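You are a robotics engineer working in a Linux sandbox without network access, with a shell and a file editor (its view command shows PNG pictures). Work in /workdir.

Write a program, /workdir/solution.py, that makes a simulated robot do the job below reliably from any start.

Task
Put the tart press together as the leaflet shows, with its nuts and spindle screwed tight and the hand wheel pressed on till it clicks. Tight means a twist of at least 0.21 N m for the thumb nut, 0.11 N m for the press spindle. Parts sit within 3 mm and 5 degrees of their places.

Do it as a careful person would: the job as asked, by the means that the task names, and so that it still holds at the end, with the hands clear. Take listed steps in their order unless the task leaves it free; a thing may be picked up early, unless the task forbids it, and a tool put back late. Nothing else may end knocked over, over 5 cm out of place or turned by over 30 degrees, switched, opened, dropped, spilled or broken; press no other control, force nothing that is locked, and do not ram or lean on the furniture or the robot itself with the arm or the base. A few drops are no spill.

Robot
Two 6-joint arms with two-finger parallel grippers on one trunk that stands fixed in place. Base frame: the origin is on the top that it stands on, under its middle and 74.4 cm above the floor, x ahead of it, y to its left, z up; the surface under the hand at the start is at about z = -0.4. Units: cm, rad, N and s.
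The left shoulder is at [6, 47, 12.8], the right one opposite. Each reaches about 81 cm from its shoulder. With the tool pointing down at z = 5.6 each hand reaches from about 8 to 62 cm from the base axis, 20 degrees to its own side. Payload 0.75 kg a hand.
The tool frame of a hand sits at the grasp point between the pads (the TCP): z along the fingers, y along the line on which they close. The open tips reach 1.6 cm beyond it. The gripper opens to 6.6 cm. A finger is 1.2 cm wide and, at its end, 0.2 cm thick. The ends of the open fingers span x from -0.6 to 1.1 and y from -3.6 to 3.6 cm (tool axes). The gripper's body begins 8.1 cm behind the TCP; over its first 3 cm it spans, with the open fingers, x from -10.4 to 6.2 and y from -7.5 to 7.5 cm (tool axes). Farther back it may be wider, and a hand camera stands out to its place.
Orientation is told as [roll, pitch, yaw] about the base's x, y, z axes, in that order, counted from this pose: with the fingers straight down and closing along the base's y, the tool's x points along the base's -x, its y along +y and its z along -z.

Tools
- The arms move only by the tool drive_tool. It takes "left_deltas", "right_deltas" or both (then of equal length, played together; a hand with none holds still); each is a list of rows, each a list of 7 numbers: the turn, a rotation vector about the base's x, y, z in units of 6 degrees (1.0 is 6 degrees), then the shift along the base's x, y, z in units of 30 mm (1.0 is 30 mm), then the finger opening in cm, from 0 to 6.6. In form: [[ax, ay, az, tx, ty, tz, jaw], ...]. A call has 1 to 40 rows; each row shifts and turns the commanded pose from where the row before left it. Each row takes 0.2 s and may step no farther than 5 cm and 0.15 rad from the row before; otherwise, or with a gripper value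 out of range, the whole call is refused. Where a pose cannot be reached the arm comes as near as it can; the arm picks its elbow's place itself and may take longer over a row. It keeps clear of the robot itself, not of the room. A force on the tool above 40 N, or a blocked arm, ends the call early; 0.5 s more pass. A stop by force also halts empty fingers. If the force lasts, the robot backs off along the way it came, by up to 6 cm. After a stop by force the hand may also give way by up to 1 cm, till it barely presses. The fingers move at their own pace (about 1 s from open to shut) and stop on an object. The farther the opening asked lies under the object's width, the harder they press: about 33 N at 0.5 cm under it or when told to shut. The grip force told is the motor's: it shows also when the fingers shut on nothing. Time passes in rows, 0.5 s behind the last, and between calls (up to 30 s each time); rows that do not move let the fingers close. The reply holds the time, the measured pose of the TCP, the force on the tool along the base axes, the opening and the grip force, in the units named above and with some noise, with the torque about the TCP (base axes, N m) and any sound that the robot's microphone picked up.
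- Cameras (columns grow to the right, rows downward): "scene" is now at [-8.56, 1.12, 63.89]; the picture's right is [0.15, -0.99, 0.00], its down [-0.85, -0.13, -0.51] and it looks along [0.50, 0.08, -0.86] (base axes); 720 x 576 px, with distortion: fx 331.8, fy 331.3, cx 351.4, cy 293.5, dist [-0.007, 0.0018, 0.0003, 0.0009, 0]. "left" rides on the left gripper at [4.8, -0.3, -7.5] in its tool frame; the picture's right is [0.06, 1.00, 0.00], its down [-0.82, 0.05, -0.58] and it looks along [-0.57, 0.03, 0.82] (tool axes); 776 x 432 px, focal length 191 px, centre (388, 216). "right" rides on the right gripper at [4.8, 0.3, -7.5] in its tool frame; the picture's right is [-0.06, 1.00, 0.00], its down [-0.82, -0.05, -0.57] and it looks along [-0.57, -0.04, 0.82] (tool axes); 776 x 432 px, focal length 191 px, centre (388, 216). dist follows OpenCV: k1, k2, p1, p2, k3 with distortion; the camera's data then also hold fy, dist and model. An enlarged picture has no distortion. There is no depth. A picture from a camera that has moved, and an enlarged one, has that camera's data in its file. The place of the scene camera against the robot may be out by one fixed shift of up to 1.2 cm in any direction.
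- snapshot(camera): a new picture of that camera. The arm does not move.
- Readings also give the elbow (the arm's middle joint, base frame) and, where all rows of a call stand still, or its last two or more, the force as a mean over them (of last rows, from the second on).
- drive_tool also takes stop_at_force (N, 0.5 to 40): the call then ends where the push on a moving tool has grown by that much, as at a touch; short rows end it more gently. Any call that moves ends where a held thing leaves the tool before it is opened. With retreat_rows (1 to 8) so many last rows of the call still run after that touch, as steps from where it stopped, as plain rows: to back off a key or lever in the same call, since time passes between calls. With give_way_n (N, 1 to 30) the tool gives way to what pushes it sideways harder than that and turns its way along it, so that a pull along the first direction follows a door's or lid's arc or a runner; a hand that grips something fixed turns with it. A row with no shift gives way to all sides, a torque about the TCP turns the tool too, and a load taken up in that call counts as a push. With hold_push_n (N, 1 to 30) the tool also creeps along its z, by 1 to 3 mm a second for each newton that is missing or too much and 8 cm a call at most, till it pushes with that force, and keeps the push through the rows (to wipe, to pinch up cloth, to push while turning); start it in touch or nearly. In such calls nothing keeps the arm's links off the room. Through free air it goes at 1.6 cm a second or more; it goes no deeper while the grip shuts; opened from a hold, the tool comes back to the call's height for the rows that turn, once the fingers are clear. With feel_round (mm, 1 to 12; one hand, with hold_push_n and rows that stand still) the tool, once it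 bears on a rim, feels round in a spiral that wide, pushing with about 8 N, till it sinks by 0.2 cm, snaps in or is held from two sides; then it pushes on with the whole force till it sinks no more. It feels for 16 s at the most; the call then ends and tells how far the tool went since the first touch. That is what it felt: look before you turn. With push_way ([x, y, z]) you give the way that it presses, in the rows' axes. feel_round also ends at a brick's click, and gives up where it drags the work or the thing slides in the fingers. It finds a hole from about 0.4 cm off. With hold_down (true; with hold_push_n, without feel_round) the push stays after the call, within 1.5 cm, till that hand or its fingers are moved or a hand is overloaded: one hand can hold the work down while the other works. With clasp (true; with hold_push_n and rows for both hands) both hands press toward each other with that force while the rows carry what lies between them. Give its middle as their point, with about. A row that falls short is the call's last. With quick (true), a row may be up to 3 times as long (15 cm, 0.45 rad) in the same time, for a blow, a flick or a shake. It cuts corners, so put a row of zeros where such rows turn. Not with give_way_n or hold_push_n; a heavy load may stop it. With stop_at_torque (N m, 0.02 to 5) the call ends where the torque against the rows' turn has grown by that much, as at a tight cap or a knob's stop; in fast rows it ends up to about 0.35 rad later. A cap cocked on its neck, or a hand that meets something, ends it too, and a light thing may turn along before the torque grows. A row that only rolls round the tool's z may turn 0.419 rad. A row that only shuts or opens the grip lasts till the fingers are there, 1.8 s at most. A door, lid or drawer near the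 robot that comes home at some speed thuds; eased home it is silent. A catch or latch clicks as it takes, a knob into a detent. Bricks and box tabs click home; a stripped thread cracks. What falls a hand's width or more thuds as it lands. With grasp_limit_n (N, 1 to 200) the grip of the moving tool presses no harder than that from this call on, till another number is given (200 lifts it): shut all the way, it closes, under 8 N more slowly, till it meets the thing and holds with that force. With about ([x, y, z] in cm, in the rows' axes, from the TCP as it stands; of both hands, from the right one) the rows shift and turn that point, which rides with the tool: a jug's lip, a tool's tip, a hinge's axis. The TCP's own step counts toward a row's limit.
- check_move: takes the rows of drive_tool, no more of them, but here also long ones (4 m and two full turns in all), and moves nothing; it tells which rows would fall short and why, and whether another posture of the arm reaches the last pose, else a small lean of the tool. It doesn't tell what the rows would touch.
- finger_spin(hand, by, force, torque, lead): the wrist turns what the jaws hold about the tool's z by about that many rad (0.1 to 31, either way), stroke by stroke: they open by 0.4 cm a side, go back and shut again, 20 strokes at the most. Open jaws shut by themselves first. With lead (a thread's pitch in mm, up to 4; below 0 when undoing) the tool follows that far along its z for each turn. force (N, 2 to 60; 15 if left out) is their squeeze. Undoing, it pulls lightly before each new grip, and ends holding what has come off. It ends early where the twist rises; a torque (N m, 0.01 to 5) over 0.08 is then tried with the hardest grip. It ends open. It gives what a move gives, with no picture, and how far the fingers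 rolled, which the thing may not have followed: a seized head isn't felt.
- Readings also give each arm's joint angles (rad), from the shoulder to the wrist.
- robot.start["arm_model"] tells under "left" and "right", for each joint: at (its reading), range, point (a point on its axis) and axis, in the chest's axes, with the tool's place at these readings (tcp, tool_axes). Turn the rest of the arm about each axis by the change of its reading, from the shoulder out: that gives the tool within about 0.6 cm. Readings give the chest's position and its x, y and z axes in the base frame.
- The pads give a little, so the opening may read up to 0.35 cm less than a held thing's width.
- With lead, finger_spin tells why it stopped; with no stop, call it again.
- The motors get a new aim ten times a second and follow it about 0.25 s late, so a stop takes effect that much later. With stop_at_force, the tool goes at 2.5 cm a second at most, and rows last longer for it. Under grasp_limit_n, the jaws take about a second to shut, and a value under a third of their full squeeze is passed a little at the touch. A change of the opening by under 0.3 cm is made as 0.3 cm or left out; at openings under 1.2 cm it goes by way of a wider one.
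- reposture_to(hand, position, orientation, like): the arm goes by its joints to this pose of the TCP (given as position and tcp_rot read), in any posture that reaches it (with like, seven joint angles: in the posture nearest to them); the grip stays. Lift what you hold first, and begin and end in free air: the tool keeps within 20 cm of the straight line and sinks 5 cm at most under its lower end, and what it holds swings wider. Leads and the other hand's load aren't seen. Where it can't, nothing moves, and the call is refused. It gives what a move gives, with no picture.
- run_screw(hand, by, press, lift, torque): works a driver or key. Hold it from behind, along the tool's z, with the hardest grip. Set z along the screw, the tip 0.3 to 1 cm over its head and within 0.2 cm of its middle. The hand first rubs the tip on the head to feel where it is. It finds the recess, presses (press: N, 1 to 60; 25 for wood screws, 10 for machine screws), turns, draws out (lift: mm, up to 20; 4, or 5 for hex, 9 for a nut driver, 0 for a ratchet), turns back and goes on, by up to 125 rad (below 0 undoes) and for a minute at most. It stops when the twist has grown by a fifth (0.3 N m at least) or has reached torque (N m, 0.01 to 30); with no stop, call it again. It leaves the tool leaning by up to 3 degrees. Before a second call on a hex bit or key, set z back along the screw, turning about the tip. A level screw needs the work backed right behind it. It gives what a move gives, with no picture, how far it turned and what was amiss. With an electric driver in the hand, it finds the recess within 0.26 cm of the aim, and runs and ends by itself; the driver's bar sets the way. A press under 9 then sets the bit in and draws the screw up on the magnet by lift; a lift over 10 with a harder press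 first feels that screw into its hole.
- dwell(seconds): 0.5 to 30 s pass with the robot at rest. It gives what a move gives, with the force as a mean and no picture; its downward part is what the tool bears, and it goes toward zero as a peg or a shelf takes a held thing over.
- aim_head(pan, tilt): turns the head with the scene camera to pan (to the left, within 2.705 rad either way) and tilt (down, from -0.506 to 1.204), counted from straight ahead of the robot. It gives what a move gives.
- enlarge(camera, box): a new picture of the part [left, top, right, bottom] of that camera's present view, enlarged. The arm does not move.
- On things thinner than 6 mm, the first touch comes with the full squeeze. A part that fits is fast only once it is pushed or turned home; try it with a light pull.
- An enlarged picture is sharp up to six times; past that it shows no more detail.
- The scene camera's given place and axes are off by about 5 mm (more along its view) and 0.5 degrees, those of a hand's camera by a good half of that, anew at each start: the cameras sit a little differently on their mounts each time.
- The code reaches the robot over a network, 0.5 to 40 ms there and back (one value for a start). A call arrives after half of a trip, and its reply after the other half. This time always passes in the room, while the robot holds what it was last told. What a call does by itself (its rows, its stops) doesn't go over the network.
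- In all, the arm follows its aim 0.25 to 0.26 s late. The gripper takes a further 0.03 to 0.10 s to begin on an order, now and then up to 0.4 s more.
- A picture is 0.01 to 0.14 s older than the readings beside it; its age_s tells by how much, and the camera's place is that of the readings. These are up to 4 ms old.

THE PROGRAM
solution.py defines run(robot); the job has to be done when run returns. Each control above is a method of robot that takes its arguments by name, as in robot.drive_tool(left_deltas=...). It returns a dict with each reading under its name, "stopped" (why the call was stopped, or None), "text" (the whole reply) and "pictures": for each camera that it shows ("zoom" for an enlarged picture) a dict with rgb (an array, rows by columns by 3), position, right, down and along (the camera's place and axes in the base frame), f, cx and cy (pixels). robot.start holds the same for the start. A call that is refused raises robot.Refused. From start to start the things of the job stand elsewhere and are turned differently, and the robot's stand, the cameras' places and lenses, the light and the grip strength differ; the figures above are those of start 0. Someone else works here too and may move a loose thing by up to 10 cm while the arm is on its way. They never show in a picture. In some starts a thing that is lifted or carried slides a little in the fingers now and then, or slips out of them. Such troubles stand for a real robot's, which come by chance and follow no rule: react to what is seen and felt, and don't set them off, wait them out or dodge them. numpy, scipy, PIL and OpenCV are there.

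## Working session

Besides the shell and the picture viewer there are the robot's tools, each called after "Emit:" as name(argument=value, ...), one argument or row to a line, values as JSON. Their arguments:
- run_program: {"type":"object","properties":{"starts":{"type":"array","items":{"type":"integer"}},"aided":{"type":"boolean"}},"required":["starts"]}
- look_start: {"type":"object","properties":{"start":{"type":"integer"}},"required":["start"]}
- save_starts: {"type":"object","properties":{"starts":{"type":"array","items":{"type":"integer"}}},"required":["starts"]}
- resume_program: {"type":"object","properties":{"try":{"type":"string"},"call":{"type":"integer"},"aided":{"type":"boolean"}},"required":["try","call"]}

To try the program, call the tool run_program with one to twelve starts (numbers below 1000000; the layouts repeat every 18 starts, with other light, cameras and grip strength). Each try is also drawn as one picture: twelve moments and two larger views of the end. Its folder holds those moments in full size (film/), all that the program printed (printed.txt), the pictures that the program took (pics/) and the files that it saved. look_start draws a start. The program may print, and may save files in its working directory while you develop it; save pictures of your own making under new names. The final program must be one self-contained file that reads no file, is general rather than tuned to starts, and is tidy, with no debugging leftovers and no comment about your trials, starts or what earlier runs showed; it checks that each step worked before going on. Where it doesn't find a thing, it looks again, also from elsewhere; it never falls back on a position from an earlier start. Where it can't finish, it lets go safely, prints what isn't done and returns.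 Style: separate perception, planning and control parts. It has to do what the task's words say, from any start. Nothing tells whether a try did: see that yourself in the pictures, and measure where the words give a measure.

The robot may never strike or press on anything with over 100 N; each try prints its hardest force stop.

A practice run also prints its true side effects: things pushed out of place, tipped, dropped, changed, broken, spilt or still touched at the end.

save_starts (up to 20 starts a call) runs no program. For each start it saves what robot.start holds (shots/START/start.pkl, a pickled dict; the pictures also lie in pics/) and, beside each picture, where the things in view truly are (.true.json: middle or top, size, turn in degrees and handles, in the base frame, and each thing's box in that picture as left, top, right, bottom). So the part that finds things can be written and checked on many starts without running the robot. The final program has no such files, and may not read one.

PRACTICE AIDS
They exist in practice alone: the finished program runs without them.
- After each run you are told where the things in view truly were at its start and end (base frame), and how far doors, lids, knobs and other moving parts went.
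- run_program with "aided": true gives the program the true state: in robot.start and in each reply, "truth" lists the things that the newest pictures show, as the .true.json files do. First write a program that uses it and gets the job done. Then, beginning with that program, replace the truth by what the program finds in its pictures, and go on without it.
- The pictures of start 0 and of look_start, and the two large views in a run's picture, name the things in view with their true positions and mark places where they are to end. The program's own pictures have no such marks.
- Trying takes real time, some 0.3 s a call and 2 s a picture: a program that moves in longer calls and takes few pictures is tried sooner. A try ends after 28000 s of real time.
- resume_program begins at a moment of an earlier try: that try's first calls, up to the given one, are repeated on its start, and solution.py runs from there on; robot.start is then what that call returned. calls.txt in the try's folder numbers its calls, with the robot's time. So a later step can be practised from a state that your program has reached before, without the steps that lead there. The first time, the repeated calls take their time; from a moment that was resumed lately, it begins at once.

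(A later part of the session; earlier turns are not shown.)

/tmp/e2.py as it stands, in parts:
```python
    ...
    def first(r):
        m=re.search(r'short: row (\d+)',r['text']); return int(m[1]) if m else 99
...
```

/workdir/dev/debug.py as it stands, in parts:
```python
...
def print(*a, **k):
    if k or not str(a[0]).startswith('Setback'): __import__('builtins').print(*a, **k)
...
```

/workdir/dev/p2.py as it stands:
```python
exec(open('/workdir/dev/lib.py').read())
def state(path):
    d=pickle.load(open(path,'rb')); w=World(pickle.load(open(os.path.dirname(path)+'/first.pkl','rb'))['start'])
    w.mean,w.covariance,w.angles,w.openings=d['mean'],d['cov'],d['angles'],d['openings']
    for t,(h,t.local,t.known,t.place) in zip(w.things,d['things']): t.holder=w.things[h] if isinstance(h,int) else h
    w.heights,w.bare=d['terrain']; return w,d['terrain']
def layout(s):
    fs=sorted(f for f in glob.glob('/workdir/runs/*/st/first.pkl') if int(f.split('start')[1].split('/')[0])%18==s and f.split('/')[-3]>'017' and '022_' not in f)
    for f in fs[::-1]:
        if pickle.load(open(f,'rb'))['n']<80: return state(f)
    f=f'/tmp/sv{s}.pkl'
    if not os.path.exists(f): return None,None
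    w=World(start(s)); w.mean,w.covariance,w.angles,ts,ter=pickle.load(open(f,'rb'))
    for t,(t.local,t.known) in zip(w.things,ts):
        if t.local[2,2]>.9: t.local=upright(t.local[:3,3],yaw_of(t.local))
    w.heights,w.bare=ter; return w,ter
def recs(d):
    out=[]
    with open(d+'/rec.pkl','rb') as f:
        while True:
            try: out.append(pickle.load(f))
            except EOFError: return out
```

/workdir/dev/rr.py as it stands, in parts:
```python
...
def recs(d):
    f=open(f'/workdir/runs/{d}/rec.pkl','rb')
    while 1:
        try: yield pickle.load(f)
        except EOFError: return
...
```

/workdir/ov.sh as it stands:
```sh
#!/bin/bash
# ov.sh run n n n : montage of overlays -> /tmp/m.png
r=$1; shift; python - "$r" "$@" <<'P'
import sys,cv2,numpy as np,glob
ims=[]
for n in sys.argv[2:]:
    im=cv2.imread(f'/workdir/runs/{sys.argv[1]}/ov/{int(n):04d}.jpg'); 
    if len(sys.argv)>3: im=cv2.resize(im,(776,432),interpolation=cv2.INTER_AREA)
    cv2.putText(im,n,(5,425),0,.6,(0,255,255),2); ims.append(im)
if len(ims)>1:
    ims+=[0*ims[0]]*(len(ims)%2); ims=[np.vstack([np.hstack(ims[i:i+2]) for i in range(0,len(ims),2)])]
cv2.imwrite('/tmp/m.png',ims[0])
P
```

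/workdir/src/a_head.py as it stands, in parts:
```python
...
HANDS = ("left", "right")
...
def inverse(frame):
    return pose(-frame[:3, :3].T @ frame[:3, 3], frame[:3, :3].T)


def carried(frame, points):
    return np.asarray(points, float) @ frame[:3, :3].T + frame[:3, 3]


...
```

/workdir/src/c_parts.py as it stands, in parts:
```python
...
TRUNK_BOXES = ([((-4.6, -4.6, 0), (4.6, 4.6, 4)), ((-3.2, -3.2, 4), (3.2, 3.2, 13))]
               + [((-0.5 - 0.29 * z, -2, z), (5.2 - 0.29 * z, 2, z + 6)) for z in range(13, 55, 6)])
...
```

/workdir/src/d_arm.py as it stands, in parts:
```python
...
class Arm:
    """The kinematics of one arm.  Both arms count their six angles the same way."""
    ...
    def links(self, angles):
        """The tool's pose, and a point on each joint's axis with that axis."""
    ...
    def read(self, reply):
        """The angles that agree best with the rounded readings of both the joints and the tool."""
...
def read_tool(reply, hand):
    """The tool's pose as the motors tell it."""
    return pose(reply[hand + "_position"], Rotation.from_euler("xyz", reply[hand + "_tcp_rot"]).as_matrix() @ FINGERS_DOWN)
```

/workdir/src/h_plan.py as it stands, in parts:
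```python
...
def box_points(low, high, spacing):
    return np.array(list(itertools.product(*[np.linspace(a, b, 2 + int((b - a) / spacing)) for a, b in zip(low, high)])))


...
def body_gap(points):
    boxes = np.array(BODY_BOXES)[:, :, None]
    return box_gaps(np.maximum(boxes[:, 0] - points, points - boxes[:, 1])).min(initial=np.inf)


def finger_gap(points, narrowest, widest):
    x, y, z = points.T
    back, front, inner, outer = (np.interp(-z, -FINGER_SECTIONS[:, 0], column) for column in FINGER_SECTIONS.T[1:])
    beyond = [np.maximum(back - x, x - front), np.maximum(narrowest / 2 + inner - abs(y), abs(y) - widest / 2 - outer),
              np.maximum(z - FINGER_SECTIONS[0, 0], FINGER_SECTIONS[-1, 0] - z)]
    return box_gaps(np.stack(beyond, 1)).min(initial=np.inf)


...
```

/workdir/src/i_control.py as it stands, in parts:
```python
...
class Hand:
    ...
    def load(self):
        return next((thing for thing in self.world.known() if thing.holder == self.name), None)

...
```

```bash
cd /workdir && cat src/e_picture.py src/f_world.py
```

```text
# ======================================================================
# Perception: pictures
# ======================================================================

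class Picture:
    """A picture without distortion, and where its camera is said to be."""

    def __init__(self, camera, data):
        self.camera, self.rgb, self.focal = camera, np.asarray(data["rgb"], np.uint8), float(data["f"])
        self.centre = np.array([data["cx"], data["cy"]]) - 0.5
        self.size = np.array(self.rgb.shape[1::-1])
        u, _, v = np.linalg.svd(np.array([data["right"], data["down"], data["along"]]).T)
        self.stated = pose(data["position"], u @ v)
        self.covered = np.zeros(self.rgb.shape[:2], np.uint8)

    def tones(self):
        """The smoothed colours, with more contrast in the dark."""
        return cv2.GaussianBlur(np.sqrt(self.rgb.astype(np.float32) + 12) * 20, (0, 0), 0.7)

    def grain(self):
        steps = np.linalg.norm(self.tones[::5, 2::5][:, :self.size[0] // 5] - self.tones[::5, 1::5][:, :self.size[0] // 5],
                               axis=2)
        return max(float(np.median(steps)), 0.8)

    def pixels(self, points):
        """Where points, given in the camera's axes, are in the picture."""
        return self.centre + self.focal * points[..., :2] / np.maximum(points[..., 2:], 0.3)

    def rays(self, pixels):
        flat = (np.asarray(pixels, float) - self.centre) / self.focal
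        return np.concatenate([flat, np.ones_like(flat[..., :1])], -1)

    def cells(self, pixels):
        """Row and column of pixels, and whether these show the scene rather than the robot."""
        whole = np.rint(pixels).astype(np.int32)
        column, row = np.clip(whole[..., 0], 2, self.size[0] - 3), np.clip(whole[..., 1], 2, self.size[1] - 3)
        return row, column, (column == whole[..., 0]) & (row == whole[..., 1]) & (self.covered[row, column] == 0)

    def cover(self, corners, margin):
        """Marks a convex piece of the robot, given in the camera's axes."""
        if corners[:, 2].max() > 0.3:
            hull = cv2.convexHull(np.clip(self.pixels(corners), -2e4, 2e4).astype(np.int32))
            cv2.fillConvexPoly(self.covered, hull, 1)
            cv2.polylines(self.covered, [hull], True, 1, max(1, int(2 * margin * self.focal)))

    def edges_across(self, pixels, normals, reach, any_slant):
        """The clearest edges along each normal: their offsets in pixels and their strengths from 0 to 1."""
        steps = np.arange(-reach - 1, reach + 1.1, 0.5)
        lines = pixels[:, None] + steps[:, None] * normals[:, None]
        aside = 1.3 * normals[:, None, ::-1] * (1, -1)
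        left, middle, right = (cv2.remap(self.tones, (lines + side * aside).astype(np.float32), None, cv2.INTER_CUBIC,
                                         borderMode=cv2.BORDER_REPLICATE) for side in (-1, 0, 1))
        mean = (left + middle + right) / 3
        across = np.linalg.norm(mean[:, 2:] - mean[:, :-2], axis=2)
        along = np.linalg.norm(right - left, axis=2)[:, 2:-2] / 2.6
        before, peak, after = across[:, :-2], across[:, 1:-1], across[:, 2:]
        clear = np.maximum(peak / self.grain - 1.6, 0)
        slant = np.where(any_slant, 1.3, 0.55)[:, None]
        strengths = ((peak >= before) & (peak > after) & (along < slant * peak + self.grain)) * clear / (clear + 3)
        offsets = steps[2:-2] + 0.25 * (before - after) / np.minimum(before - 2 * peak + after, -1e-3)
        best = np.argsort(-strengths / (1 + (steps[2:-2] / reach) ** 2), axis=1)[:, :4]
        return np.take_along_axis(offsets, best, 1), np.take_along_axis(strengths, best, 1)

    def edge_layers(self, slack):
        """For eight directions: how clear an edge of that direction lies within slack pixels."""
        best = np.zeros(self.rgb.shape[:2] + (3,), np.float32)
        for channel in cv2.split(self.tones):
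            dx, dy = (cv2.Sobel(channel, -1, i, 1 - i, scale=0.125) for i in (1, 0))
            best += cv2.merge([dx * dx + dy * dy, dx * dx - dy * dy, 2 * dx * dy])
        slope = np.sqrt(best[..., 0])
        clear = np.maximum((slope - 0.8 * cv2.blur(slope, (7, 7))) / self.grain - 0.8, 0)
        strength = (255 * clear / (clear + 1.5)).astype(np.uint8)
        direction = (cv2.phase(best[..., 1].copy(), best[..., 2].copy()) * 4 / np.pi).astype(np.uint8) % 8
        return np.stack([cv2.blur(cv2.dilate(strength * ((direction == i) | (direction == (i - 1) % 8)), disc(slack)),
                                  (slack | 1, slack | 1)) for i in range(8)])


def disc(radius):
    return cv2.getStructuringElement(cv2.MORPH_ELLIPSE, (2 * radius + 1, 2 * radius + 1))


def joined(tiles):
    """The data of one picture, pieced together from enlargements of the same view."""
    focal = min(tile["f"] for tile in tiles)
    corners = np.array([(np.array(corner) - (tile["cx"], tile["cy"])) * focal / tile["f"]
                        for tile in tiles for corner in ((0, 0), tile["rgb"].shape[1::-1])])
    centre = -corners.min(0)
    size = tuple(int(n) for n in corners.max(0) + centre)
    rgb = np.zeros(size[::-1] + (3,), np.uint8)
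    for tile in tiles:
        scale = focal / tile["f"]
        shift = centre - 0.5 - scale * (np.array([tile["cx"], tile["cy"]]) - 0.5)
        cv2.warpAffine(np.asarray(tile["rgb"], np.uint8), np.c_[scale * np.eye(2), shift], size, rgb,
                       cv2.INTER_CUBIC, cv2.BORDER_TRANSPARENT)
    return dict(tiles[0], rgb=rgb, f=focal, cx=centre[0], cy=centre[1])


def layer_of(normals):
    return np.rint(np.arctan2(normals[..., 1], normals[..., 0]) * 8 / np.pi).astype(int) % 8


class Outline:
    """The edges of one body that a picture should show, and how they move when the body is nudged."""

    def __init__(self, picture, seen, edges):
        points = carried(seen, edges[:, :3])
        self.pixels = picture.pixels(points)
        tangents = unit(picture.pixels(carried(seen, edges[:, :3] + 0.01 * edges[:, 3:6])) - self.pixels)
        self.normals = tangents[:, ::-1] * (-1, 1)
        scale = picture.focal / points[:, 2]
        self.weights, self.rough = edges[:, 9], edges[:, 10] > 0
        self.blur = np.sqrt(0.4 ** 2 + (edges[:, 10] ** 2 + 0.008 ** 2) * scale ** 2)
        lens = np.zeros((len(points), 2, 3))
        lens[:, 0, 0] = lens[:, 1, 1] = 1
        lens[:, :, 2] = -points[:, :2] / points[:, 2:]
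        lens = scale[:, None, None] * lens @ seen[:3, :3]
        self.flow = np.concatenate([lens, np.cross(edges[:, None, :3], lens)], 2)
        slopes = np.einsum("ni,nij->nj", self.normals, self.flow)
        swelling = np.sign((slopes[:, :3] * edges[:, 6:9]).sum(1)) * (self.weights == 1) * self.blur
        self.slopes = np.column_stack([slopes, swelling])
        self.offsets = self.strengths = None

    def probe(self, picture, reach):
        self.offsets, self.strengths = picture.edges_across(self.pixels, self.normals,
                                                            int(reach + 2 * self.blur.max()), self.rough)

    def clearness(self, change):
        """How clear and how close the edges met after a change are, from 0 to 1."""
        misses = (self.offsets - (self.slopes @ change)[:, None]) / (self.blur[:, None] + 0.4)
        return float(np.average((self.strengths * np.exp(-misses ** 2 / 2)).max(1), weights=self.weights))

    def pull(self, change, doubt):
        """After a change (twist and swelling): the normal equations of the fit, and the share of edges met."""
        misses = self.offsets - (self.slopes @ change)[:, None]
        variance = (1.5 * self.blur) ** 2 + doubt ** 2
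        odds = self.strengths * np.exp(-misses ** 2 / (2 * variance[:, None]))
        odds /= odds.sum(1, keepdims=True) + 0.06
        weights = self.weights * min(1.0, 50 / self.weights.sum()) / (self.blur ** 2 + doubt ** 2)
        return (self.slopes.T * (weights * odds.sum(1)) @ self.slopes, self.slopes.T @ (weights * (odds * misses).sum(1)),
                float(np.average(odds.sum(1), weights=self.weights)))


# ======================================================================
# Perception: where things, hands and cameras truly are
# ======================================================================

MAP_LOW, MAP_SIZE = np.array([-40.0, -90.0]), (135, 200)
WALL = 100.0
MAP_CELLS = np.stack([*np.mgrid[:MAP_SIZE[0], :MAP_SIZE[1]], np.zeros(MAP_SIZE)], -1) + np.r_[MAP_LOW, 0]


class Linked:
    """A pose, and how its twist depends on the world's unknowns."""

    def __init__(self, frame, slopes):
        self.pose, self.slopes = frame, slopes

    def then(self, step):
        return Linked(self.pose @ step, adjoint(inverse(step)) @ self.slopes)

    def seen_from(self, other):
        step = inverse(other.pose) @ self.pose
        return Linked(step, self.slopes - adjoint(inverse(step)) @ other.slopes)


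class Thing:
    """A part of the kit.  Its holder is the table (None), a hand's name or the base; its place is where it is fitted."""

    def __init__(self, kind, slot):
        self.kind, self.shape, self.slot = kind, SHAPES[kind], slot
        self.holder, self.local, self.known, self.place = None, np.eye(4), False, None
        self.grip, self.score, self.stopovers = GRIPS.get(kind), 0.0, 0
        self.handled = self.suspect = False


class World:
    """One Kalman filter over the poses of all things and the errors of arms and cameras.

    Its axes are those of the base frame, but the table's top is at z = 0.  Beside it there is a map of how high
    foreign things stand and where the table is bare, a list of the postures in which something went wrong, and one
    of the finds that a close look has refuted.
    """

    WOBBLE = np.array([0.05, 0.05, 0.05, 0.002, 0.002, 0.002])
    SEEN = 0.45

    def __init__(self, start):
        self.arms = {hand: Arm(start, hand) for hand in HANDS}
        self.angles = {hand: self.arms[hand].read(start) for hand in HANDS}
        self.openings = {hand: start[hand + "_grip_width"] for hand in HANDS}
        self.mounts = {hand: inverse(read_tool(start, hand)) @ Picture(hand, start["pictures"][hand]).stated
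                       for hand in HANDS}
        spreads = {"stand": (0, 0, 0.8, 0, 0, 0), "head": (0.7, 0.7, 0.7, 0, 0, 0),
                   ("mount", "scene"): (0.4, 0.4, 0.7, 0.008, 0.008, 0.008)}
        for hand in HANDS:
            spreads["foot", hand] = (0.3, 0.3, 0.3, 0.005, 0.005, 0)
            spreads["offsets", hand] = np.radians([1.0, 1.2, 1.2, 3.0, 2.0, 2.5])
            spreads["sag", hand] = np.radians([0.1, 0.6, 0.6, 0.5, 0.5, 0.1])
            spreads["wobble", hand] = self.WOBBLE
            spreads["mount", hand] = (0.18, 0.18, 0.28, 0.005, 0.005, 0.005)
        kinds = [kind for kind, count in COUNTS.items() for _ in range(count)]
        slots = [slice(6 * i, 6 * i + 6) for i in range(len(spreads) + len(kinds))]
        self.slots = dict(zip(spreads, slots))
        self.things = [Thing(kind, slot) for kind, slot in zip(kinds, slots[len(spreads):])]
        self.base, self.block = self.of_kind("base")[0], self.of_kind("block")[0]
        self.covariance = np.diag(np.r_[np.concatenate(list(spreads.values())), np.zeros(6 * len(kinds))] ** 2)
        self.mean = np.zeros(len(self.covariance))
        self.heights, self.bare, self.clutter = np.zeros(MAP_SIZE), np.zeros(MAP_SIZE, bool), np.zeros(MAP_SIZE, bool)
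        self.mishaps, self.refuted = [], []

    def of_kind(self, kind):
        return [thing for thing in self.things if thing.kind == kind]

    def known(self):
        return [thing for thing in self.things if thing.known]

    # ---- poses

    def _table(self):
        return Linked(np.eye(4), np.zeros((6, len(self.mean))))

    def _erring(self, linked, slot):
        result = linked.then(nudged(np.eye(4), self.mean[slot]))
        result.slopes[:, slot] += np.eye(6)
        return result

    def _stand(self):
        return self._erring(self._table().then(pose(0.5 * UP)), self.slots["stand"])

    def _foot(self, hand):
        shoulder = self.arms[hand].shoulder
        return self._erring(self._stand().then(pose(shoulder)), self.slots["foot", hand]).then(pose(-shoulder))

    def _loads(self, hand, angles):
        """For each joint, what its error grows with."""
        return np.r_[angles[0], self.arms[hand].levers(angles)[1:5], angles[5]]

    def _joint_errors(self, hand, angles):
        return self.mean[self.slots["offsets", hand]] + self.mean[self.slots["sag", hand]] * self._loads(hand, angles)

    def _tool(self, hand, angles):
        true = angles + self._joint_errors(hand, angles)
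        frame = self.arms[hand].forward(true)
        result = self._foot(hand).then(frame)
        slopes = (frame[:3, :3].T @ self.arms[hand].jacobian(true).reshape(2, 3, 6)).reshape(6, 6)
        result.slopes[:, self.slots["offsets", hand]] += slopes
        result.slopes[:, self.slots["sag", hand]] += slopes * self._loads(hand, angles)
        return self._erring(result, self.slots["wobble", hand])

    def _camera(self, picture):
        if picture.camera == "scene":
            stated = self._erring(self._stand(), self.slots["head"]).then(picture.stated)
        else:
            stated = self._tool(picture.camera, self.angles[picture.camera]).then(self.mounts[picture.camera])
        return self._erring(stated, self.slots["mount", picture.camera])

    def _link(self, body):
        if body is None:
            return self._table()
        if body in HANDS:
            return self._tool(body, self.angles[body])
        return self._erring(self._link(body.holder).then(body.local), body.slot)

    def pose(self, body):
        """The pose of a thing, or of a hand's tool."""
        return self._link(body).pose

    def camera(self, picture):
        return self._camera(picture).pose

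    def foot(self, hand):
        return self._foot(hand).pose

    def kinematics(self, hand):
        """The arm with its errors as they are now known."""
        return TrueArm(self.arms[hand], self.foot(hand), functools.partial(self._joint_errors, hand),
                       nudged(np.eye(4), self.mean[self.slots["wobble", hand]]))

    def doubt(self, body, other=None):
        """The standard deviations of one body's twist as seen from another."""
        slopes = self._link(body).seen_from(self._link(other)).slopes
        return np.sqrt(np.maximum(np.diag(slopes @ self.covariance @ slopes.T), 0))

    # ---- events

    def arm_moved(self, hand, angles, opening):
        kept = np.exp(-np.abs(angles - self.angles[hand]).sum())
        slot = self.slots["wobble", hand]
        self.mean[slot] *= kept
        self.covariance[slot] *= kept
        self.covariance[:, slot] *= kept
        self.covariance[slot, slot] += np.diag(self.WOBBLE ** 2 * (1 - kept ** 2))
        self.angles[hand], self.openings[hand] = angles, opening

    def chart(self, heights, bare):
        """Takes up a new map.  Clutter is the table's far rim, and what stands in the map beside the untouched kit."""
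        self.heights, self.bare = heights, bare
        untouched = all(thing.known and not thing.handled for thing in self.things)
        self.clutter = (heights > 0 if untouched else self.clutter) | morphed(heights == WALL, cv2.MORPH_DILATE, 4)

    def put(self, thing, holder, frame, spread):
        """Starts afresh on a thing that is believed to be at the given pose."""
        thing.local, thing.holder, thing.known = inverse(self.pose(holder)) @ frame, holder, True
        self.mean[thing.slot] = self.covariance[thing.slot] = self.covariance[:, thing.slot] = 0
        self.loosen(thing, spread)

    def forget(self, thing):
        thing.holder, thing.known, thing.place, thing.score = None, False, None, 0.0

    def loosen(self, thing, spread):
        """Allows that a thing has shifted and turned by so much, in its holder's axes; if held, about the grip."""
        pivot = pose(UP * thing.grip.height) if thing.holder in HANDS else np.eye(4)
        ways = adjoint(pivot) @ np.kron(np.eye(2), thing.local[:3, :3].T) * spread
        self.covariance[thing.slot, thing.slot] += ways @ ways.T

    # ---- pictures

    def robot_pieces(self, hand):
        """The corners of convex pieces that enclose an arm."""
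        tool = self.pose(hand)
        shoulder, _, elbow, wrist = self.kinematics(hand).joints(self.angles[hand])[:4]
        return ([carried(tool, box_corners(*box)) for box in BODY_BOXES]
                + [beam_corners(shoulder, elbow, 3.0), beam_corners(elbow, wrist, 3.5),
                   box_corners((-6.5, -6.5, -10), (6.5, 6.5, 3)) + shoulder])

    def cover_robot(self, picture):
        back = inverse(self.camera(picture))
        for box in TRUNK_BOXES:
            picture.cover(carried(back, box_corners(*box)), 0)
        for hand in HANDS:
            pieces = [carried(self.pose(hand), piece) for piece in finger_pieces(self.openings[hand])]
            for piece in pieces + (self.robot_pieces(hand) if hand != picture.camera else []):
                picture.cover(carried(back, piece), 0.012 if hand == picture.camera else 0.006)
        return picture

    def shown_edges(self, picture, shape, frame, but=None, most=300):
        """The edges of a shape at some pose that the picture can show, and their share of all that face it."""
        camera = self.camera(picture)
        seen = inverse(camera) @ frame
        eye, middle = inverse(seen)[:3, 3], carried(seen, shape.middle)
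        leeway = picture.size / 2 + 2 * shape.bound * picture.focal / max(middle[2] - shape.bound, 0.1)
        if middle[2] < -shape.bound or (np.abs(picture.pixels(middle) - picture.size / 2) > leeway).any():
            return np.zeros((0, 11)), 0.0
        edges = shape.edges(eye, float(np.clip(5 * np.linalg.norm(middle) / picture.focal, 0.02 * shape.bound + 0.06, 1)))
        lifted = edges[:, :3] + 0.05 * edges[:, 6:9]
        facing = ~shape.hides(lifted, eye)
        edges, lifted = edges[facing], carried(frame, lifted[facing])
        points = carried(seen, edges[:, :3])
        shown = picture.cells(picture.pixels(points))[2] & (points[:, 2] > 2.5)
        for other in self.known():
            if other is not but and shown.any():
                back = inverse(self.pose(other))
                shown[shown] = ~other.shape.hides(carried(back, lifted[shown]), carried(back, camera[:3, 3]))
        share = edges[shown, 9].sum() / max(edges[:, 9].sum(), 1)
        edges = edges[shown]
        return edges[np.linspace(0, len(edges) - 1, min(most, len(edges))).astype(int)], share

    def fit_fingers(self, picture):
        """Finds how a hand's camera sits from the fingers in its picture, which must not be covered yet."""
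        hand = picture.camera
        return self._fit(picture, {hand: finger_edges(self.openings[hand])}, True)[hand]

    def fit(self, picture, things, search=True, most=10):
        """Corrects the estimate by a picture.  Tells for each thing in view what share of its edges was met."""
        shown = {thing: self.shown_edges(picture, thing.shape, self.pose(thing), thing)[0] for thing in things}
        ranked = sorted(shown, key=lambda thing: -shown[thing][:, 9].sum())[:most]
        shown = {thing: shown[thing] for thing in ranked if shown[thing][:, 9].sum() >= 8}
        return self._fit(picture, shown, search) if shown else {}

    def fit_press(self, picture, things):
        """The same for the base and the things on it.  If they fit badly, it tries whether the base has been shifted."""
        before = self.mean, self.covariance, [thing.local for thing in self.things]
        for shift, clearly in ((0.0, 0.62), (0.6, 0.75), (0.0, 0.0)):
            self.mean, self.covariance = before[0].copy(), before[1].copy()
            for thing, local in zip(self.things, before[2]):
                thing.local = local
            self.loosen(self.base, np.multiply(shift, (1, 1, 0, 0, 0, 0.07)))
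            seen = self.fit(picture, things)
            if seen.get(self.base, 1) >= clearly:
                return seen

    def _play(self, picture, body, edges):
        """The covariance of what a body's shape may be off by: a twist and a swelling.  Its size says little of depth."""
        size = 10 if body in HANDS else body.shape.bound
        ray = np.zeros(7)
        if body not in HANDS:
            eye = carried(inverse(self.pose(body)), self.camera(picture)[:3, 3])
            ray[:3] = (eye - body.shape.middle) * (0.03 + edges[:, 10].max()) / size
        return np.diag(np.square([0.012] * 3 + [0.012 / size] * 3 + [0.6])) + np.outer(ray, ray)

    def _fit(self, picture, shown, search):
        prior, bodies = self.mean.copy(), list(shown)
        parts = [slice(7 * i, 7 * i + 7) for i in range(len(bodies))]
        play = block_diag(*[self._play(picture, body, shown[body]) for body in bodies])
        own, met = np.zeros(len(play)), np.ones(len(bodies))
        rounds = [None] * search + [(4.0, 2.8, 2.0), (1.6, 1.1, 0.7, 0.4, 0.2), (0.3, 0.0, 0.0)]
        for doubts in rounds:
            camera = self._camera(picture)
            links = [self._link(body).seen_from(camera) for body in bodies]
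            slopes = np.concatenate([np.pad(link.slopes, ((0, 1), (0, 0))) for link in links])
            gain = self.covariance @ slopes.T
            spread = slopes @ gain + play
            outlines = [Outline(picture, nudged(link.pose, own[part][:6]), shown[body])
                        for body, link, part in zip(bodies, links, parts)]
            now = slopes @ (self.mean - prior) + own
            drawn = now * (np.arange(len(now)) % 7 < 6)
            if doubts is None:
                pull = coarse_match(picture, outlines, spread)
            else:
                trusted = met >= self.SEEN * (doubts is rounds[-1])
                for outline in outlines:
                    outline.probe(picture, 2 * doubts[0] + 2)
                for doubt in doubts:
                    stiffness, force = np.zeros_like(spread), np.zeros(len(now))
                    for i in np.flatnonzero(trusted):
                        part = parts[i]
                        stiffness[part, part], force[part], met[i] = outlines[i].pull((now - drawn)[part], doubt)
                    softness = np.linalg.inv(np.eye(len(now)) + stiffness @ spread)
                    pull = softness @ (force + stiffness @ now)
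                    now = spread @ pull
            self.mean, own = prior + gain @ pull, play @ pull
        self.covariance -= gain @ softness @ stiffness @ gain.T
        self.covariance = (self.covariance + self.covariance.T) / 2
        for thing in self.things:
            thing.local = nudged(thing.local, self.mean[thing.slot])
            self.mean[thing.slot] = 0
        return dict(zip(bodies, met))


def coarse_match(picture, outlines, spread):
    """Tries the three ways in which the outlines may be farthest off.  Gives the best as a pull on the spread."""
    values, vectors = np.linalg.eigh(spread)
    root = vectors * np.sqrt(values)
    flow = np.concatenate([outline.flow @ root[7 * i:7 * i + 6] for i, outline in enumerate(outlines)])
    _, sizes, ways = np.linalg.svd(flow.reshape(-1, len(root)) / np.sqrt(len(flow)), full_matrices=False)
    if sizes[0] < 2.0:
        return np.zeros(len(root))
    step = max(2.0, np.cbrt(np.prod(6.4 * sizes[:3]) / 12000), sizes[0] / 10)
    counts = np.floor(3.2 * sizes[:3] / step)
    grid = np.array(list(itertools.product(*[np.arange(-n, n + 1) * step / size for n, size in zip(counts, sizes)])))
    grid = grid[np.linalg.norm(grid, axis=1) < 3.7]
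    some = slice(None, None, 1 + len(flow) // 300)
    pixels, normals, weights = (np.concatenate([getattr(outline, name) for outline in outlines])[some]
                                for name in ("pixels", "normals", "weights"))
    moves = (flow[some] @ ways[:3].T).astype(np.float32)
    row, column, shown = picture.cells(pixels.astype(np.float32) + np.einsum("nij,gj->gni", moves, grid.astype(np.float32)))
    layers = picture.edge_layers(int(np.clip(max(0.8 * step, np.linalg.norm(sizes[3:])), 2, 7)))
    scores = np.where(shown, layers[layer_of(normals), row, column], 40) @ weights / weights.sum() / 255
    best = grid[np.argmax(scores - 0.006 * (grid ** 2).sum(1))]
    return vectors @ (best @ ways[:3] / np.sqrt(values))
```

```bash
cd /workdir && cat dev/rr.py && cat > /tmp/tr.py <<'E'
exec(open('/workdir/dev/p2.py').read())
T=np.concatenate([box_points(*b,0.4) for b in TRUNK_BOXES])
for d in sorted(glob.glob('/workdir/runs/05[01]_*')+glob.glob('/workdir/runs/04[0-7]_*')):
    try: st=pickle.load(open(d+'/st/first.pkl','rb'))['start']; rs=recs(d)
    except Exception as e: continue
    arms={h:Arm(st,h) for h in HANDS}
    best=[]
    for i,r in enumerate(rs):
        rep=[x for x in r if isinstance(x,dict) and 'left_position' in x]
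        if not rep: continue
        rep=rep[0]
        for h in HANDS:
            if np.hypot(*rep[h+'_position'][:2])>18: continue
            tool=read_tool(rep,h); p=carried(inverse(tool),T)
            q=arms[h].read(rep); pts=arms[h].links(q)[1]
            line=np.linspace(pts[2],pts[3],30)
            best.append((min(body_gap(p),finger_gap(p,0,rep[h+'_grip_width'])),r[0],h,round(body_gap(p),2),round(finger_gap(p,0,rep[h+'_grip_width']),2),round(cKDTree(T).query(line)[0].min(),2)))
    if d.endswith('132'):
        for b in best: print(b[1:])
    elif best and min(best)[0]<2.5: print(d[-12:],min(best)[1:])
E
python /tmp/tr.py 2>&1 | tail -70
```

```text
import sys,pickle,numpy as np
np.set_printoptions(suppress=True,precision=2,linewidth=200)
def recs(d):
    f=open(f'/workdir/runs/{d}/rec.pkl','rb')
    while 1:
        try: yield pickle.load(f)
        except EOFError: return
if __name__=='__main__':
  for r in recs(sys.argv[1]):
    if int(sys.argv[2])<=r['n']<=int(sys.argv[3]):
        h=r['hand']; q=r['r']
        print(r['n'],f"{q['time_s']:.1f}",h[0],r['by'][:9],r['tool'][:3,3],'q',r['q'],'F',np.round(q[h+'_ft_force']).astype(int),'T',q[h+'_wrist_torque'][2],'w',q[h+'_grip_width'],q[h+'_grip_force'],q.get('stopped') or '',q.get('heard') or '')
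```

```bash
cd /workdir && sed -i "s/        rep=\[x for x in r.*/        rep=[r['r']]/; s/,r\[0\],h,/,r['n'],h,/" /tmp/tr.py && python /tmp/tr.py 2>&1 | tail -70
```

```text
(561, 'left', np.float64(0.74), np.float64(-0.12), np.float64(11.04))
(562, 'left', np.float64(0.75), np.float64(-0.18), np.float64(10.92))
(563, 'left', np.float64(0.74), np.float64(-0.13), np.float64(10.9))
(564, 'left', np.float64(0.77), np.float64(-0.06), np.float64(10.91))
(565, 'left', np.float64(0.81), np.float64(-0.0), np.float64(10.93))
(566, 'left', np.float64(1.34), np.float64(0.97), np.float64(12.07))
(650, 'right', np.float64(5.52), np.float64(6.45), np.float64(15.49))
(652, 'right', np.float64(4.32), np.float64(6.46), np.float64(15.28))
(653, 'right', np.float64(4.17), np.float64(6.42), np.float64(15.22))
(654, 'right', np.float64(3.99), np.float64(6.38), np.float64(15.18))
(655, 'right', np.float64(3.97), np.float64(6.4), np.float64(15.17))
(656, 'right', np.float64(3.81), np.float64(6.4), np.float64(15.13))
(657, 'right', np.float64(3.65), np.float64(6.4), np.float64(15.1))
(658, 'right', np.float64(3.62), np.float64(6.4), np.float64(15.04))
(659, 'right', np.float64(3.6), np.float64(6.4), np.float64(15.02))
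(660, 'right', np.float64(3.61), np.float64(6.41), np.float64(15.04))
(661, 'right', np.float64(3.6), np.float64(5.96), np.float64(15.03))
(662, 'right', np.float64(5.49), np.float64(6.15), np.float64(15.61))
(665, 'left', np.float64(4.27), np.float64(5.22), np.float64(15.02))
(667, 'left', np.float64(3.72), np.float64(5.01), np.float64(14.56))
(668, 'left', np.float64(3.46), np.float64(4.77), np.float64(14.19))
(669, 'left', np.float64(3.43), np.float64(4.75), np.float64(14.07))
(670, 'left', np.float64(3.28), np.float64(4.61), np.float64(13.86))
(671, 'left', np.float64(3.29), np.float64(4.63), np.float64(13.73))
(672, 'left', np.float64(3.29), np.float64(4.64), np.float64(13.72))
(673, 'left', np.float64(3.41), np.float64(5.4), np.float64(13.88))
(674, 'left', np.float64(4.01), np.float64(5.59), np.float64(14.78))
(710, 'right', np.float64(5.06), np.float64(6.63), np.float64(15.94))
(712, 'right', np.float64(4.58), np.float64(6.64), np.float64(15.73))
(713, 'right', np.float64(4.55), np.float64(6.63), np.float64(15.69))
(714, 'right', np.float64(4.54), np.float64(6.62), np.float64(15.64))
(715, 'right', np.float64(4.53), np.float64(6.59), np.float64(15.61))
(716, 'right', np.float64(4.54), np.float64(6.6), np.float64(15.59))
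(717, 'right', np.float64(4.53), np.float64(6.59), np.float64(15.56))
(718, 'right', np.float64(4.51), np.float64(6.57), np.float64(15.48))
(719, 'right', np.float64(4.57), np.float64(6.63), np.float64(15.5))
(720, 'right', np.float64(4.56), np.float64(6.62), np.float64(15.48))
(721, 'right', np.float64(4.58), np.float64(5.9), np.float64(15.49))
(722, 'right', np.float64(5.11), np.float64(6.0), np.float64(16.03))
(725, 'left', np.float64(4.75), np.float64(5.51), np.float64(15.59))
(727, 'left', np.float64(3.96), np.float64(5.35), np.float64(15.14))
(728, 'left', np.float64(3.91), np.float64(5.28), np.float64(15.07))
(729, 'left', np.float64(3.92), np.float64(5.29), np.float64(15.05))
(730, 'left', np.float64(3.92), np.float64(5.28), np.float64(15.02))
(731, 'left', np.float64(3.95), np.float64(5.32), np.float64(15.01))
(732, 'left', np.float64(3.95), np.float64(5.32), np.float64(14.98))
(733, 'left', np.float64(4.01), np.float64(6.07), np.float64(15.07))
(734, 'left', np.float64(4.7), np.float64(6.21), np.float64(15.63))
(1325, 'right', np.float64(4.53), np.float64(6.42), np.float64(15.5))
(1327, 'right', np.float64(4.43), np.float64(6.32), np.float64(14.97))
(1328, 'right', np.float64(4.42), np.float64(6.31), np.float64(14.88))
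(1329, 'right', np.float64(4.4), np.float64(6.31), np.float64(14.78))
(1330, 'right', np.float64(4.43), np.float64(6.32), np.float64(14.71))
(1331, 'right', np.float64(4.42), np.float64(6.31), np.float64(14.63))
(1332, 'right', np.float64(4.42), np.float64(6.31), np.float64(14.58))
(1333, 'right', np.float64(4.42), np.float64(6.32), np.float64(14.57))
(1334, 'right', np.float64(4.39), np.float64(6.29), np.float64(14.58))
(1335, 'right', np.float64(4.42), np.float64(5.73), np.float64(14.59))
(1336, 'right', np.float64(4.39), np.float64(5.72), np.float64(15.5))
(1339, 'left', np.float64(3.6), np.float64(4.91), np.float64(14.78))
(1341, 'left', np.float64(3.6), np.float64(4.96), np.float64(13.89))
(1342, 'left', np.float64(3.66), np.float64(5.02), np.float64(13.87))
(1343, 'left', np.float64(3.67), np.float64(5.02), np.float64(13.81))
(1344, 'left', np.float64(3.66), np.float64(5.01), np.float64(13.72))
(1345, 'left', np.float64(3.66), np.float64(5.0), np.float64(13.66))
(1346, 'left', np.float64(3.68), np.float64(5.03), np.float64(13.67))
(1347, 'left', np.float64(3.63), np.float64(5.53), np.float64(13.68))
(1348, 'left', np.float64(3.64), np.float64(5.51), np.float64(14.8))
051_start140 (634, 'left', np.float64(2.57), np.float64(2.4), np.float64(11.72))
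051_start141 (294, 'right', np.float64(1.25), np.float64(3.07), np.float64(13.02))
```

```bash
cd /workdir && python /tmp/tr.py 2>&1 | sed 's/np.float64//g' | grep -E "start|^\((52[4-9]|53[089]|54[0-4]|55[4-9]|56[0-5])," ; ./ov.sh 051_start132 526 557; ls runs/051_start132/ov | grep -E "52|54|55"
```

```text
/041_start47 (398, 'left', (2.27), (5.23), (12.04))
/042_start60 (540, 'left', (0.66), (0.85), (11.14))
/042_start61 (1302, 'left', (2.08), (4.93), (8.14))
/042_start64 (276, 'left', (2.14), (3.06), (7.92))
/042_start69 (324, 'right', (1.31), (3.59), (12.92))
/042_start71 (1091, 'left', (2.5), (7.67), (13.65))
/043_start75 (219, 'left', (2.18), (1.54), (9.48))
/043_start77 (107, 'left', (2.0), (3.58), (10.24))
/043_start84 (523, 'left', (0.91), (0.64), (11.02))
/043_start85 (183, 'left', (1.98), (2.82), (8.04))
/043_start86 (623, 'left', (2.51), (2.4), (11.71))
/045_start77 (93, 'left', (2.05), (2.84), (10.75))
/045_start85 (181, 'left', (2.01), (2.55), (7.33))
/045_start86 (432, 'left', (2.49), (2.21), (14.7))
/046_start69 (50, 'left', (1.76), (10.24), (12.32))
/047_start75 (1397, 'right', (0.08), (2.4), (8.68))
/047_start77 (104, 'left', (2.08), (2.86), (10.78))
/047_start84 (618, 'left', (0.92), (0.67), (11.01))
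/047_start85 (176, 'left', (1.98), (2.9), (7.58))
050_start100 (270, 'left', (2.11), (3.01), (7.95))
050_start104 (638, 'left', (2.61), (2.42), (11.75))
050_start105 (314, 'right', (1.73), (3.19), (13.03))
050_start107 (223, 'left', (1.89), (1.85), (9.78))
050_start122 (701, 'left', (2.57), (2.47), (11.71))
050_start123 (299, 'right', (1.16), (3.82), (12.99))
/050_start96 (222, 'left', (1.96), (1.77), (11.96))
/050_start97 (1204, 'left', (1.91), (4.9), (8.44))
051_start129 (256, 'left', (2.2), (1.31), (9.24))
051_start131 (93, 'left', (2.02), (2.81), (10.71))
(525, 'left', (0.94), (1.14), (11.55))
(527, 'left', (0.97), (0.83), (10.77))
(528, 'left', (1.07), (0.83), (10.72))
(529, 'left', (1.06), (0.82), (10.71))
(530, 'left', (1.06), (0.82), (10.71))
(538, 'left', (1.07), (0.82), (10.72))
(539, 'left', (1.07), (0.82), (10.72))
(540, 'left', (1.36), (1.56), (12.17))
(541, 'left', (1.07), (1.22), (12.08))
(543, 'left', (0.42), (0.85), (11.09))
(544, 'left', (0.42), (0.85), (11.09))
(554, 'left', (0.42), (0.85), (11.09))
(555, 'left', (2.4), (1.79), (12.46))
(556, 'left', (1.5), (0.68), (11.88))
(558, 'left', (0.69), (-0.21), (11.22))
(559, 'left', (0.75), (-0.14), (11.19))
(560, 'left', (0.73), (-0.17), (11.08))
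(561, 'left', (0.74), (-0.12), (11.04))
(562, 'left', (0.75), (-0.18), (10.92))
(563, 'left', (0.74), (-0.13), (10.9))
(564, 'left', (0.77), (-0.06), (10.91))
(565, 'left', (0.81), (-0.0), (10.93))
051_start140 (634, 'left', (2.57), (2.4), (11.72))
051_start141 (294, 'right', (1.25), (3.07), (13.02))
0455.jpg
0523.jpg
0526.jpg
0542.jpg
0557.jpg
1355.jpg
```

View /tmp/m.png

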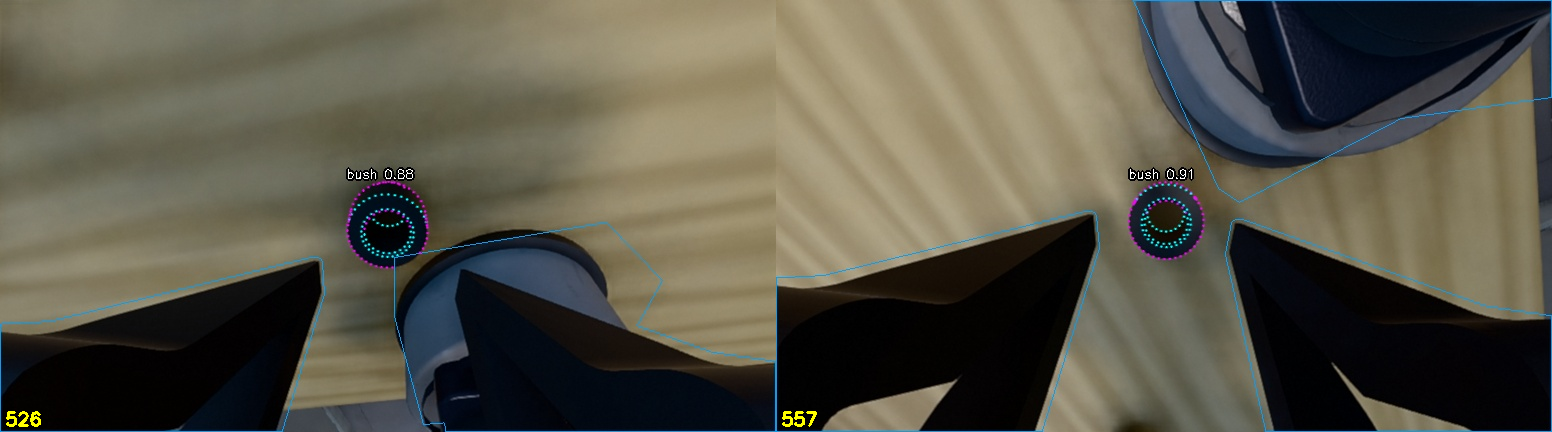

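```bash
cd /workdir && cat > /tmp/tr2.py <<'E'
exec(open('/workdir/dev/p2.py').read())
S=[]
for d in sorted(glob.glob('/workdir/runs/05[01]_*')+glob.glob('/workdir/runs/04[0-9]_*')+glob.glob('/workdir/runs/03[0-9]_*')):
    try: rs=recs(d)
    except Exception as e: continue
    for r in rs:
        rep=r['r']; h=r['hand']
        if np.hypot(*rep[h+'_position'][:2])<14: S.append((d[-12:],r['n'],read_tool(rep,h),rep[h+'_grip_width']))
blk=[s for s in S if s[0].endswith('132') and s[1] in (539,554)]
free=[s for s in S if not(s[0].endswith('132') and 527<=s[1]<=554)]
for x0 in (-2,0,2):
 for z0 in range(0,16,2):
  def g(s):
    c=carried(inverse(s[2]),[[x0,0,z0]]); return round(body_gap(c),2),round(finger_gap(c,0,s[3]+1.1),2)
  fb=min((g(s)[0],s[0],s[1]) for s in free); ff=min((g(s)[1],s[0],s[1]) for s in free)
  print(x0,z0,[g(s) for s in blk],fb,ff)
for r in recs('/workdir/runs/051_start132'):
    if r['n'] in (527,539,543): print(r['r'].get('text','')[:600])
E
python /tmp/tr2.py | sed 's/np.float64//g'; grep -n -E "^ *(527|539|543)\b" runs/051_start132/calls.txt | cut -c1-300
```

```text
-2 0 [((13.38), (7.98)), ((13.15), (7.86))] ((8.91), '/047_start75', 1408) ((7.76), '/042_start60', 546)
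-2 2 [((11.77), (7.72)), ((11.4), (7.54))] ((7.97), '/047_start75', 1408) ((7.57), '/042_start60', 540)
-2 4 [((10.3), (7.85)), ((9.75), (7.68))] ((7.46), '/047_start75', 1408) ((7.49), '/043_start85', 181)
-2 6 [((9.03), (7.38)), ((8.26), (7.38))] ((6.42), '/039_start41', 126) ((7.14), '/043_start85', 181)
-2 8 [((7.69), (6.97)), ((7.03), (7.16))] ((5.66), '/039_start41', 126) ((6.86), '/037_start48', 520)
-2 10 [((6.07), (6.5)), ((6.21), (6.7))] ((5.44), '/047_start75', 1408) ((6.54), '/037_start48', 517)
-2 12 [((4.7), (6.79)), ((5.97), (7.06))] ((4.6), '/037_start48', 522) ((6.61), '051_start132', 525)
-2 14 [((3.88), (7.28)), ((6.24), (7.59))] ((3.91), '/039_start42', 619) ((6.56), '/039_start42', 616)
0 0 [((12.39), (6.1)), ((12.42), (6.0))] ((7.7), '/047_start75', 1408) ((5.86), '/042_start60', 545)
0 2 [((10.63), (5.75)), ((10.65), (5.58))] ((6.6), '/047_start75', 1408) ((5.62), '/042_start60', 540)
0 4 [((8.98), (5.7)), ((8.98), (5.58))] ((5.97), '/047_start75', 1408) ((5.52), '/042_start60', 546)
0 6 [((7.5), (5.23)), ((7.34), (5.28))] ((4.85), '/039_start41', 126) ((5.21), '/042_start60', 546)
0 8 [((6.31), (4.84)), ((5.92), (5.09))] ((3.79), '/039_start41', 126) ((4.91), '/042_start60', 546)
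0 10 [((5.45), (4.49)), ((4.92), (4.66))] ((3.53), '/039_start41', 123) ((4.54), '/042_start60', 523)
0 12 [((4.09), (4.86)), ((4.62), (5.16))] ((3.11), '/037_start48', 522) ((4.46), '051_start132', 525)
0 14 [((3.37), (5.5)), ((4.81), (5.8))] ((2.6), '/037_start48', 522) ((4.61), '/039_start42', 616)
2 0 [((11.64), (4.33)), ((11.72), (4.27))] ((6.87), '/047_start75', 1406) ((4.05), '/042_start60', 545)
2 2 [((9.76), (3.81)), ((9.82), (3.66))] ((5.61), '/047_start75', 1406) ((3.71), '/042_start60', 540)
2 4 [((7.93), (3.56)), ((7.98), (3.49))] ((4.39), '/047_start75', 1419) ((3.44), '/042_start60', 546)
2 6 [((6.2), (3.08)), ((6.23), (3.18))] ((3.72), '/039_start41', 126) ((3.1), '/042_start60', 546)
2 8 [((4.7), (2.76)), ((4.69), (3.05))] ((2.17), '/039_start41', 126) ((2.7), '/042_start60', 546)
2 10 [((3.7), (2.57)), ((3.63), (2.79))] ((1.63), '/039_start41', 122) ((2.6), '/042_start60', 522)
2 12 [((3.09), (2.95)), ((3.51), (3.31))] ((1.37), '/047_start75', 1401) ((2.34), '/039_start42', 616)
2 14 [((2.79), (3.91)), ((3.37), (4.19))] ((1.05), '/037_start48', 522) ((2.63), '051_start132', 555)
time_s: 685.4
left_position: [6.76, 3.76, 3.78]
left_tcp_rot: [0.03, -0.225, 2.92]
left_ft_force: [-1.0, -2.0, 5.8]
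left_wrist_torque: [0.29, 0.0, -0.07]
left_grip_width: 4.16
left_grip_force: 0.0
left_joint angles: [1.452, 0.421, 0.0, 1.655, 0.246, 1.124, -2.021]
left_elbow: [8.09, 29.4, 37.81]
right_position: [-17.25, -27.95, 22.17]
right_tcp_rot: [0.026, 0.025, 2.404]
right_ft_force: [6.0, -3.6, -1.6]
right_wrist_torque: [-0.14, -0.24, 0.02]
right_grip_width: 4.16
right_grip_force: 0.0
right_joint angles: [2.436, -0.178, 0.0, 1.792, 0.028, 1.553, 0.031]
right_elbow: [5.59, -46.71, 43.4]
lef
time_s: 696.1
left_position: [6.81, 3.86, 3.49]
left_tcp_rot: [0.03, -0.225, 2.92]
left_ft_force: [0.0, -0.4, 4.5]
left_wrist_torque: [0.32, -0.02, -0.1]
left_grip_width: 4.16
left_grip_force: 0.1
left_joint angles: [1.45, 0.424, 0.0, 1.662, 0.246, 1.117, -2.026]
left_elbow: [8.11, 29.4, 37.7]
right_position: [-17.25, -27.95, 22.17]
right_tcp_rot: [0.026, 0.025, 2.404]
right_ft_force: [6.9, -4.0, -1.4]
right_wrist_torque: [-0.14, -0.29, 0.01]
right_grip_width: 4.16
right_grip_force: 0.0
right_joint angles: [2.436, -0.178, 0.0, 1.791, 0.028, 1.553, 0.031]
right_elbow: [5.62, -46.61, 43.41]
left
time_s: 707.6
left_position: [7.35, 3.65, 3.56]
left_tcp_rot: [-0.024, 0.223, -0.298]
left_ft_force: [0.6, -3.8, 5.0]
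left_wrist_torque: [0.34, -0.01, -0.09]
left_grip_width: 4.16
left_grip_force: 0.1
left_joint angles: [1.442, 0.442, 0.0, 1.628, 0.234, 1.154, 1.042]
left_elbow: [8.28, 28.9, 37.41]
right_position: [-17.25, -27.95, 22.17]
right_tcp_rot: [0.026, 0.025, 2.404]
right_ft_force: [5.8, -4.2, -1.6]
right_wrist_torque: [-0.17, -0.27, 0.09]
right_grip_width: 4.16
right_grip_force: 0.1
right_joint angles: [2.436, -0.178, 0.0, 1.791, 0.028, 1.553, 0.031]
right_elbow: [5.62, -46.61, 43.41]
527:527 685.4 s drive_tool
539:539 696.1 s drive_tool
543:543 707.6 s drive_tool
```

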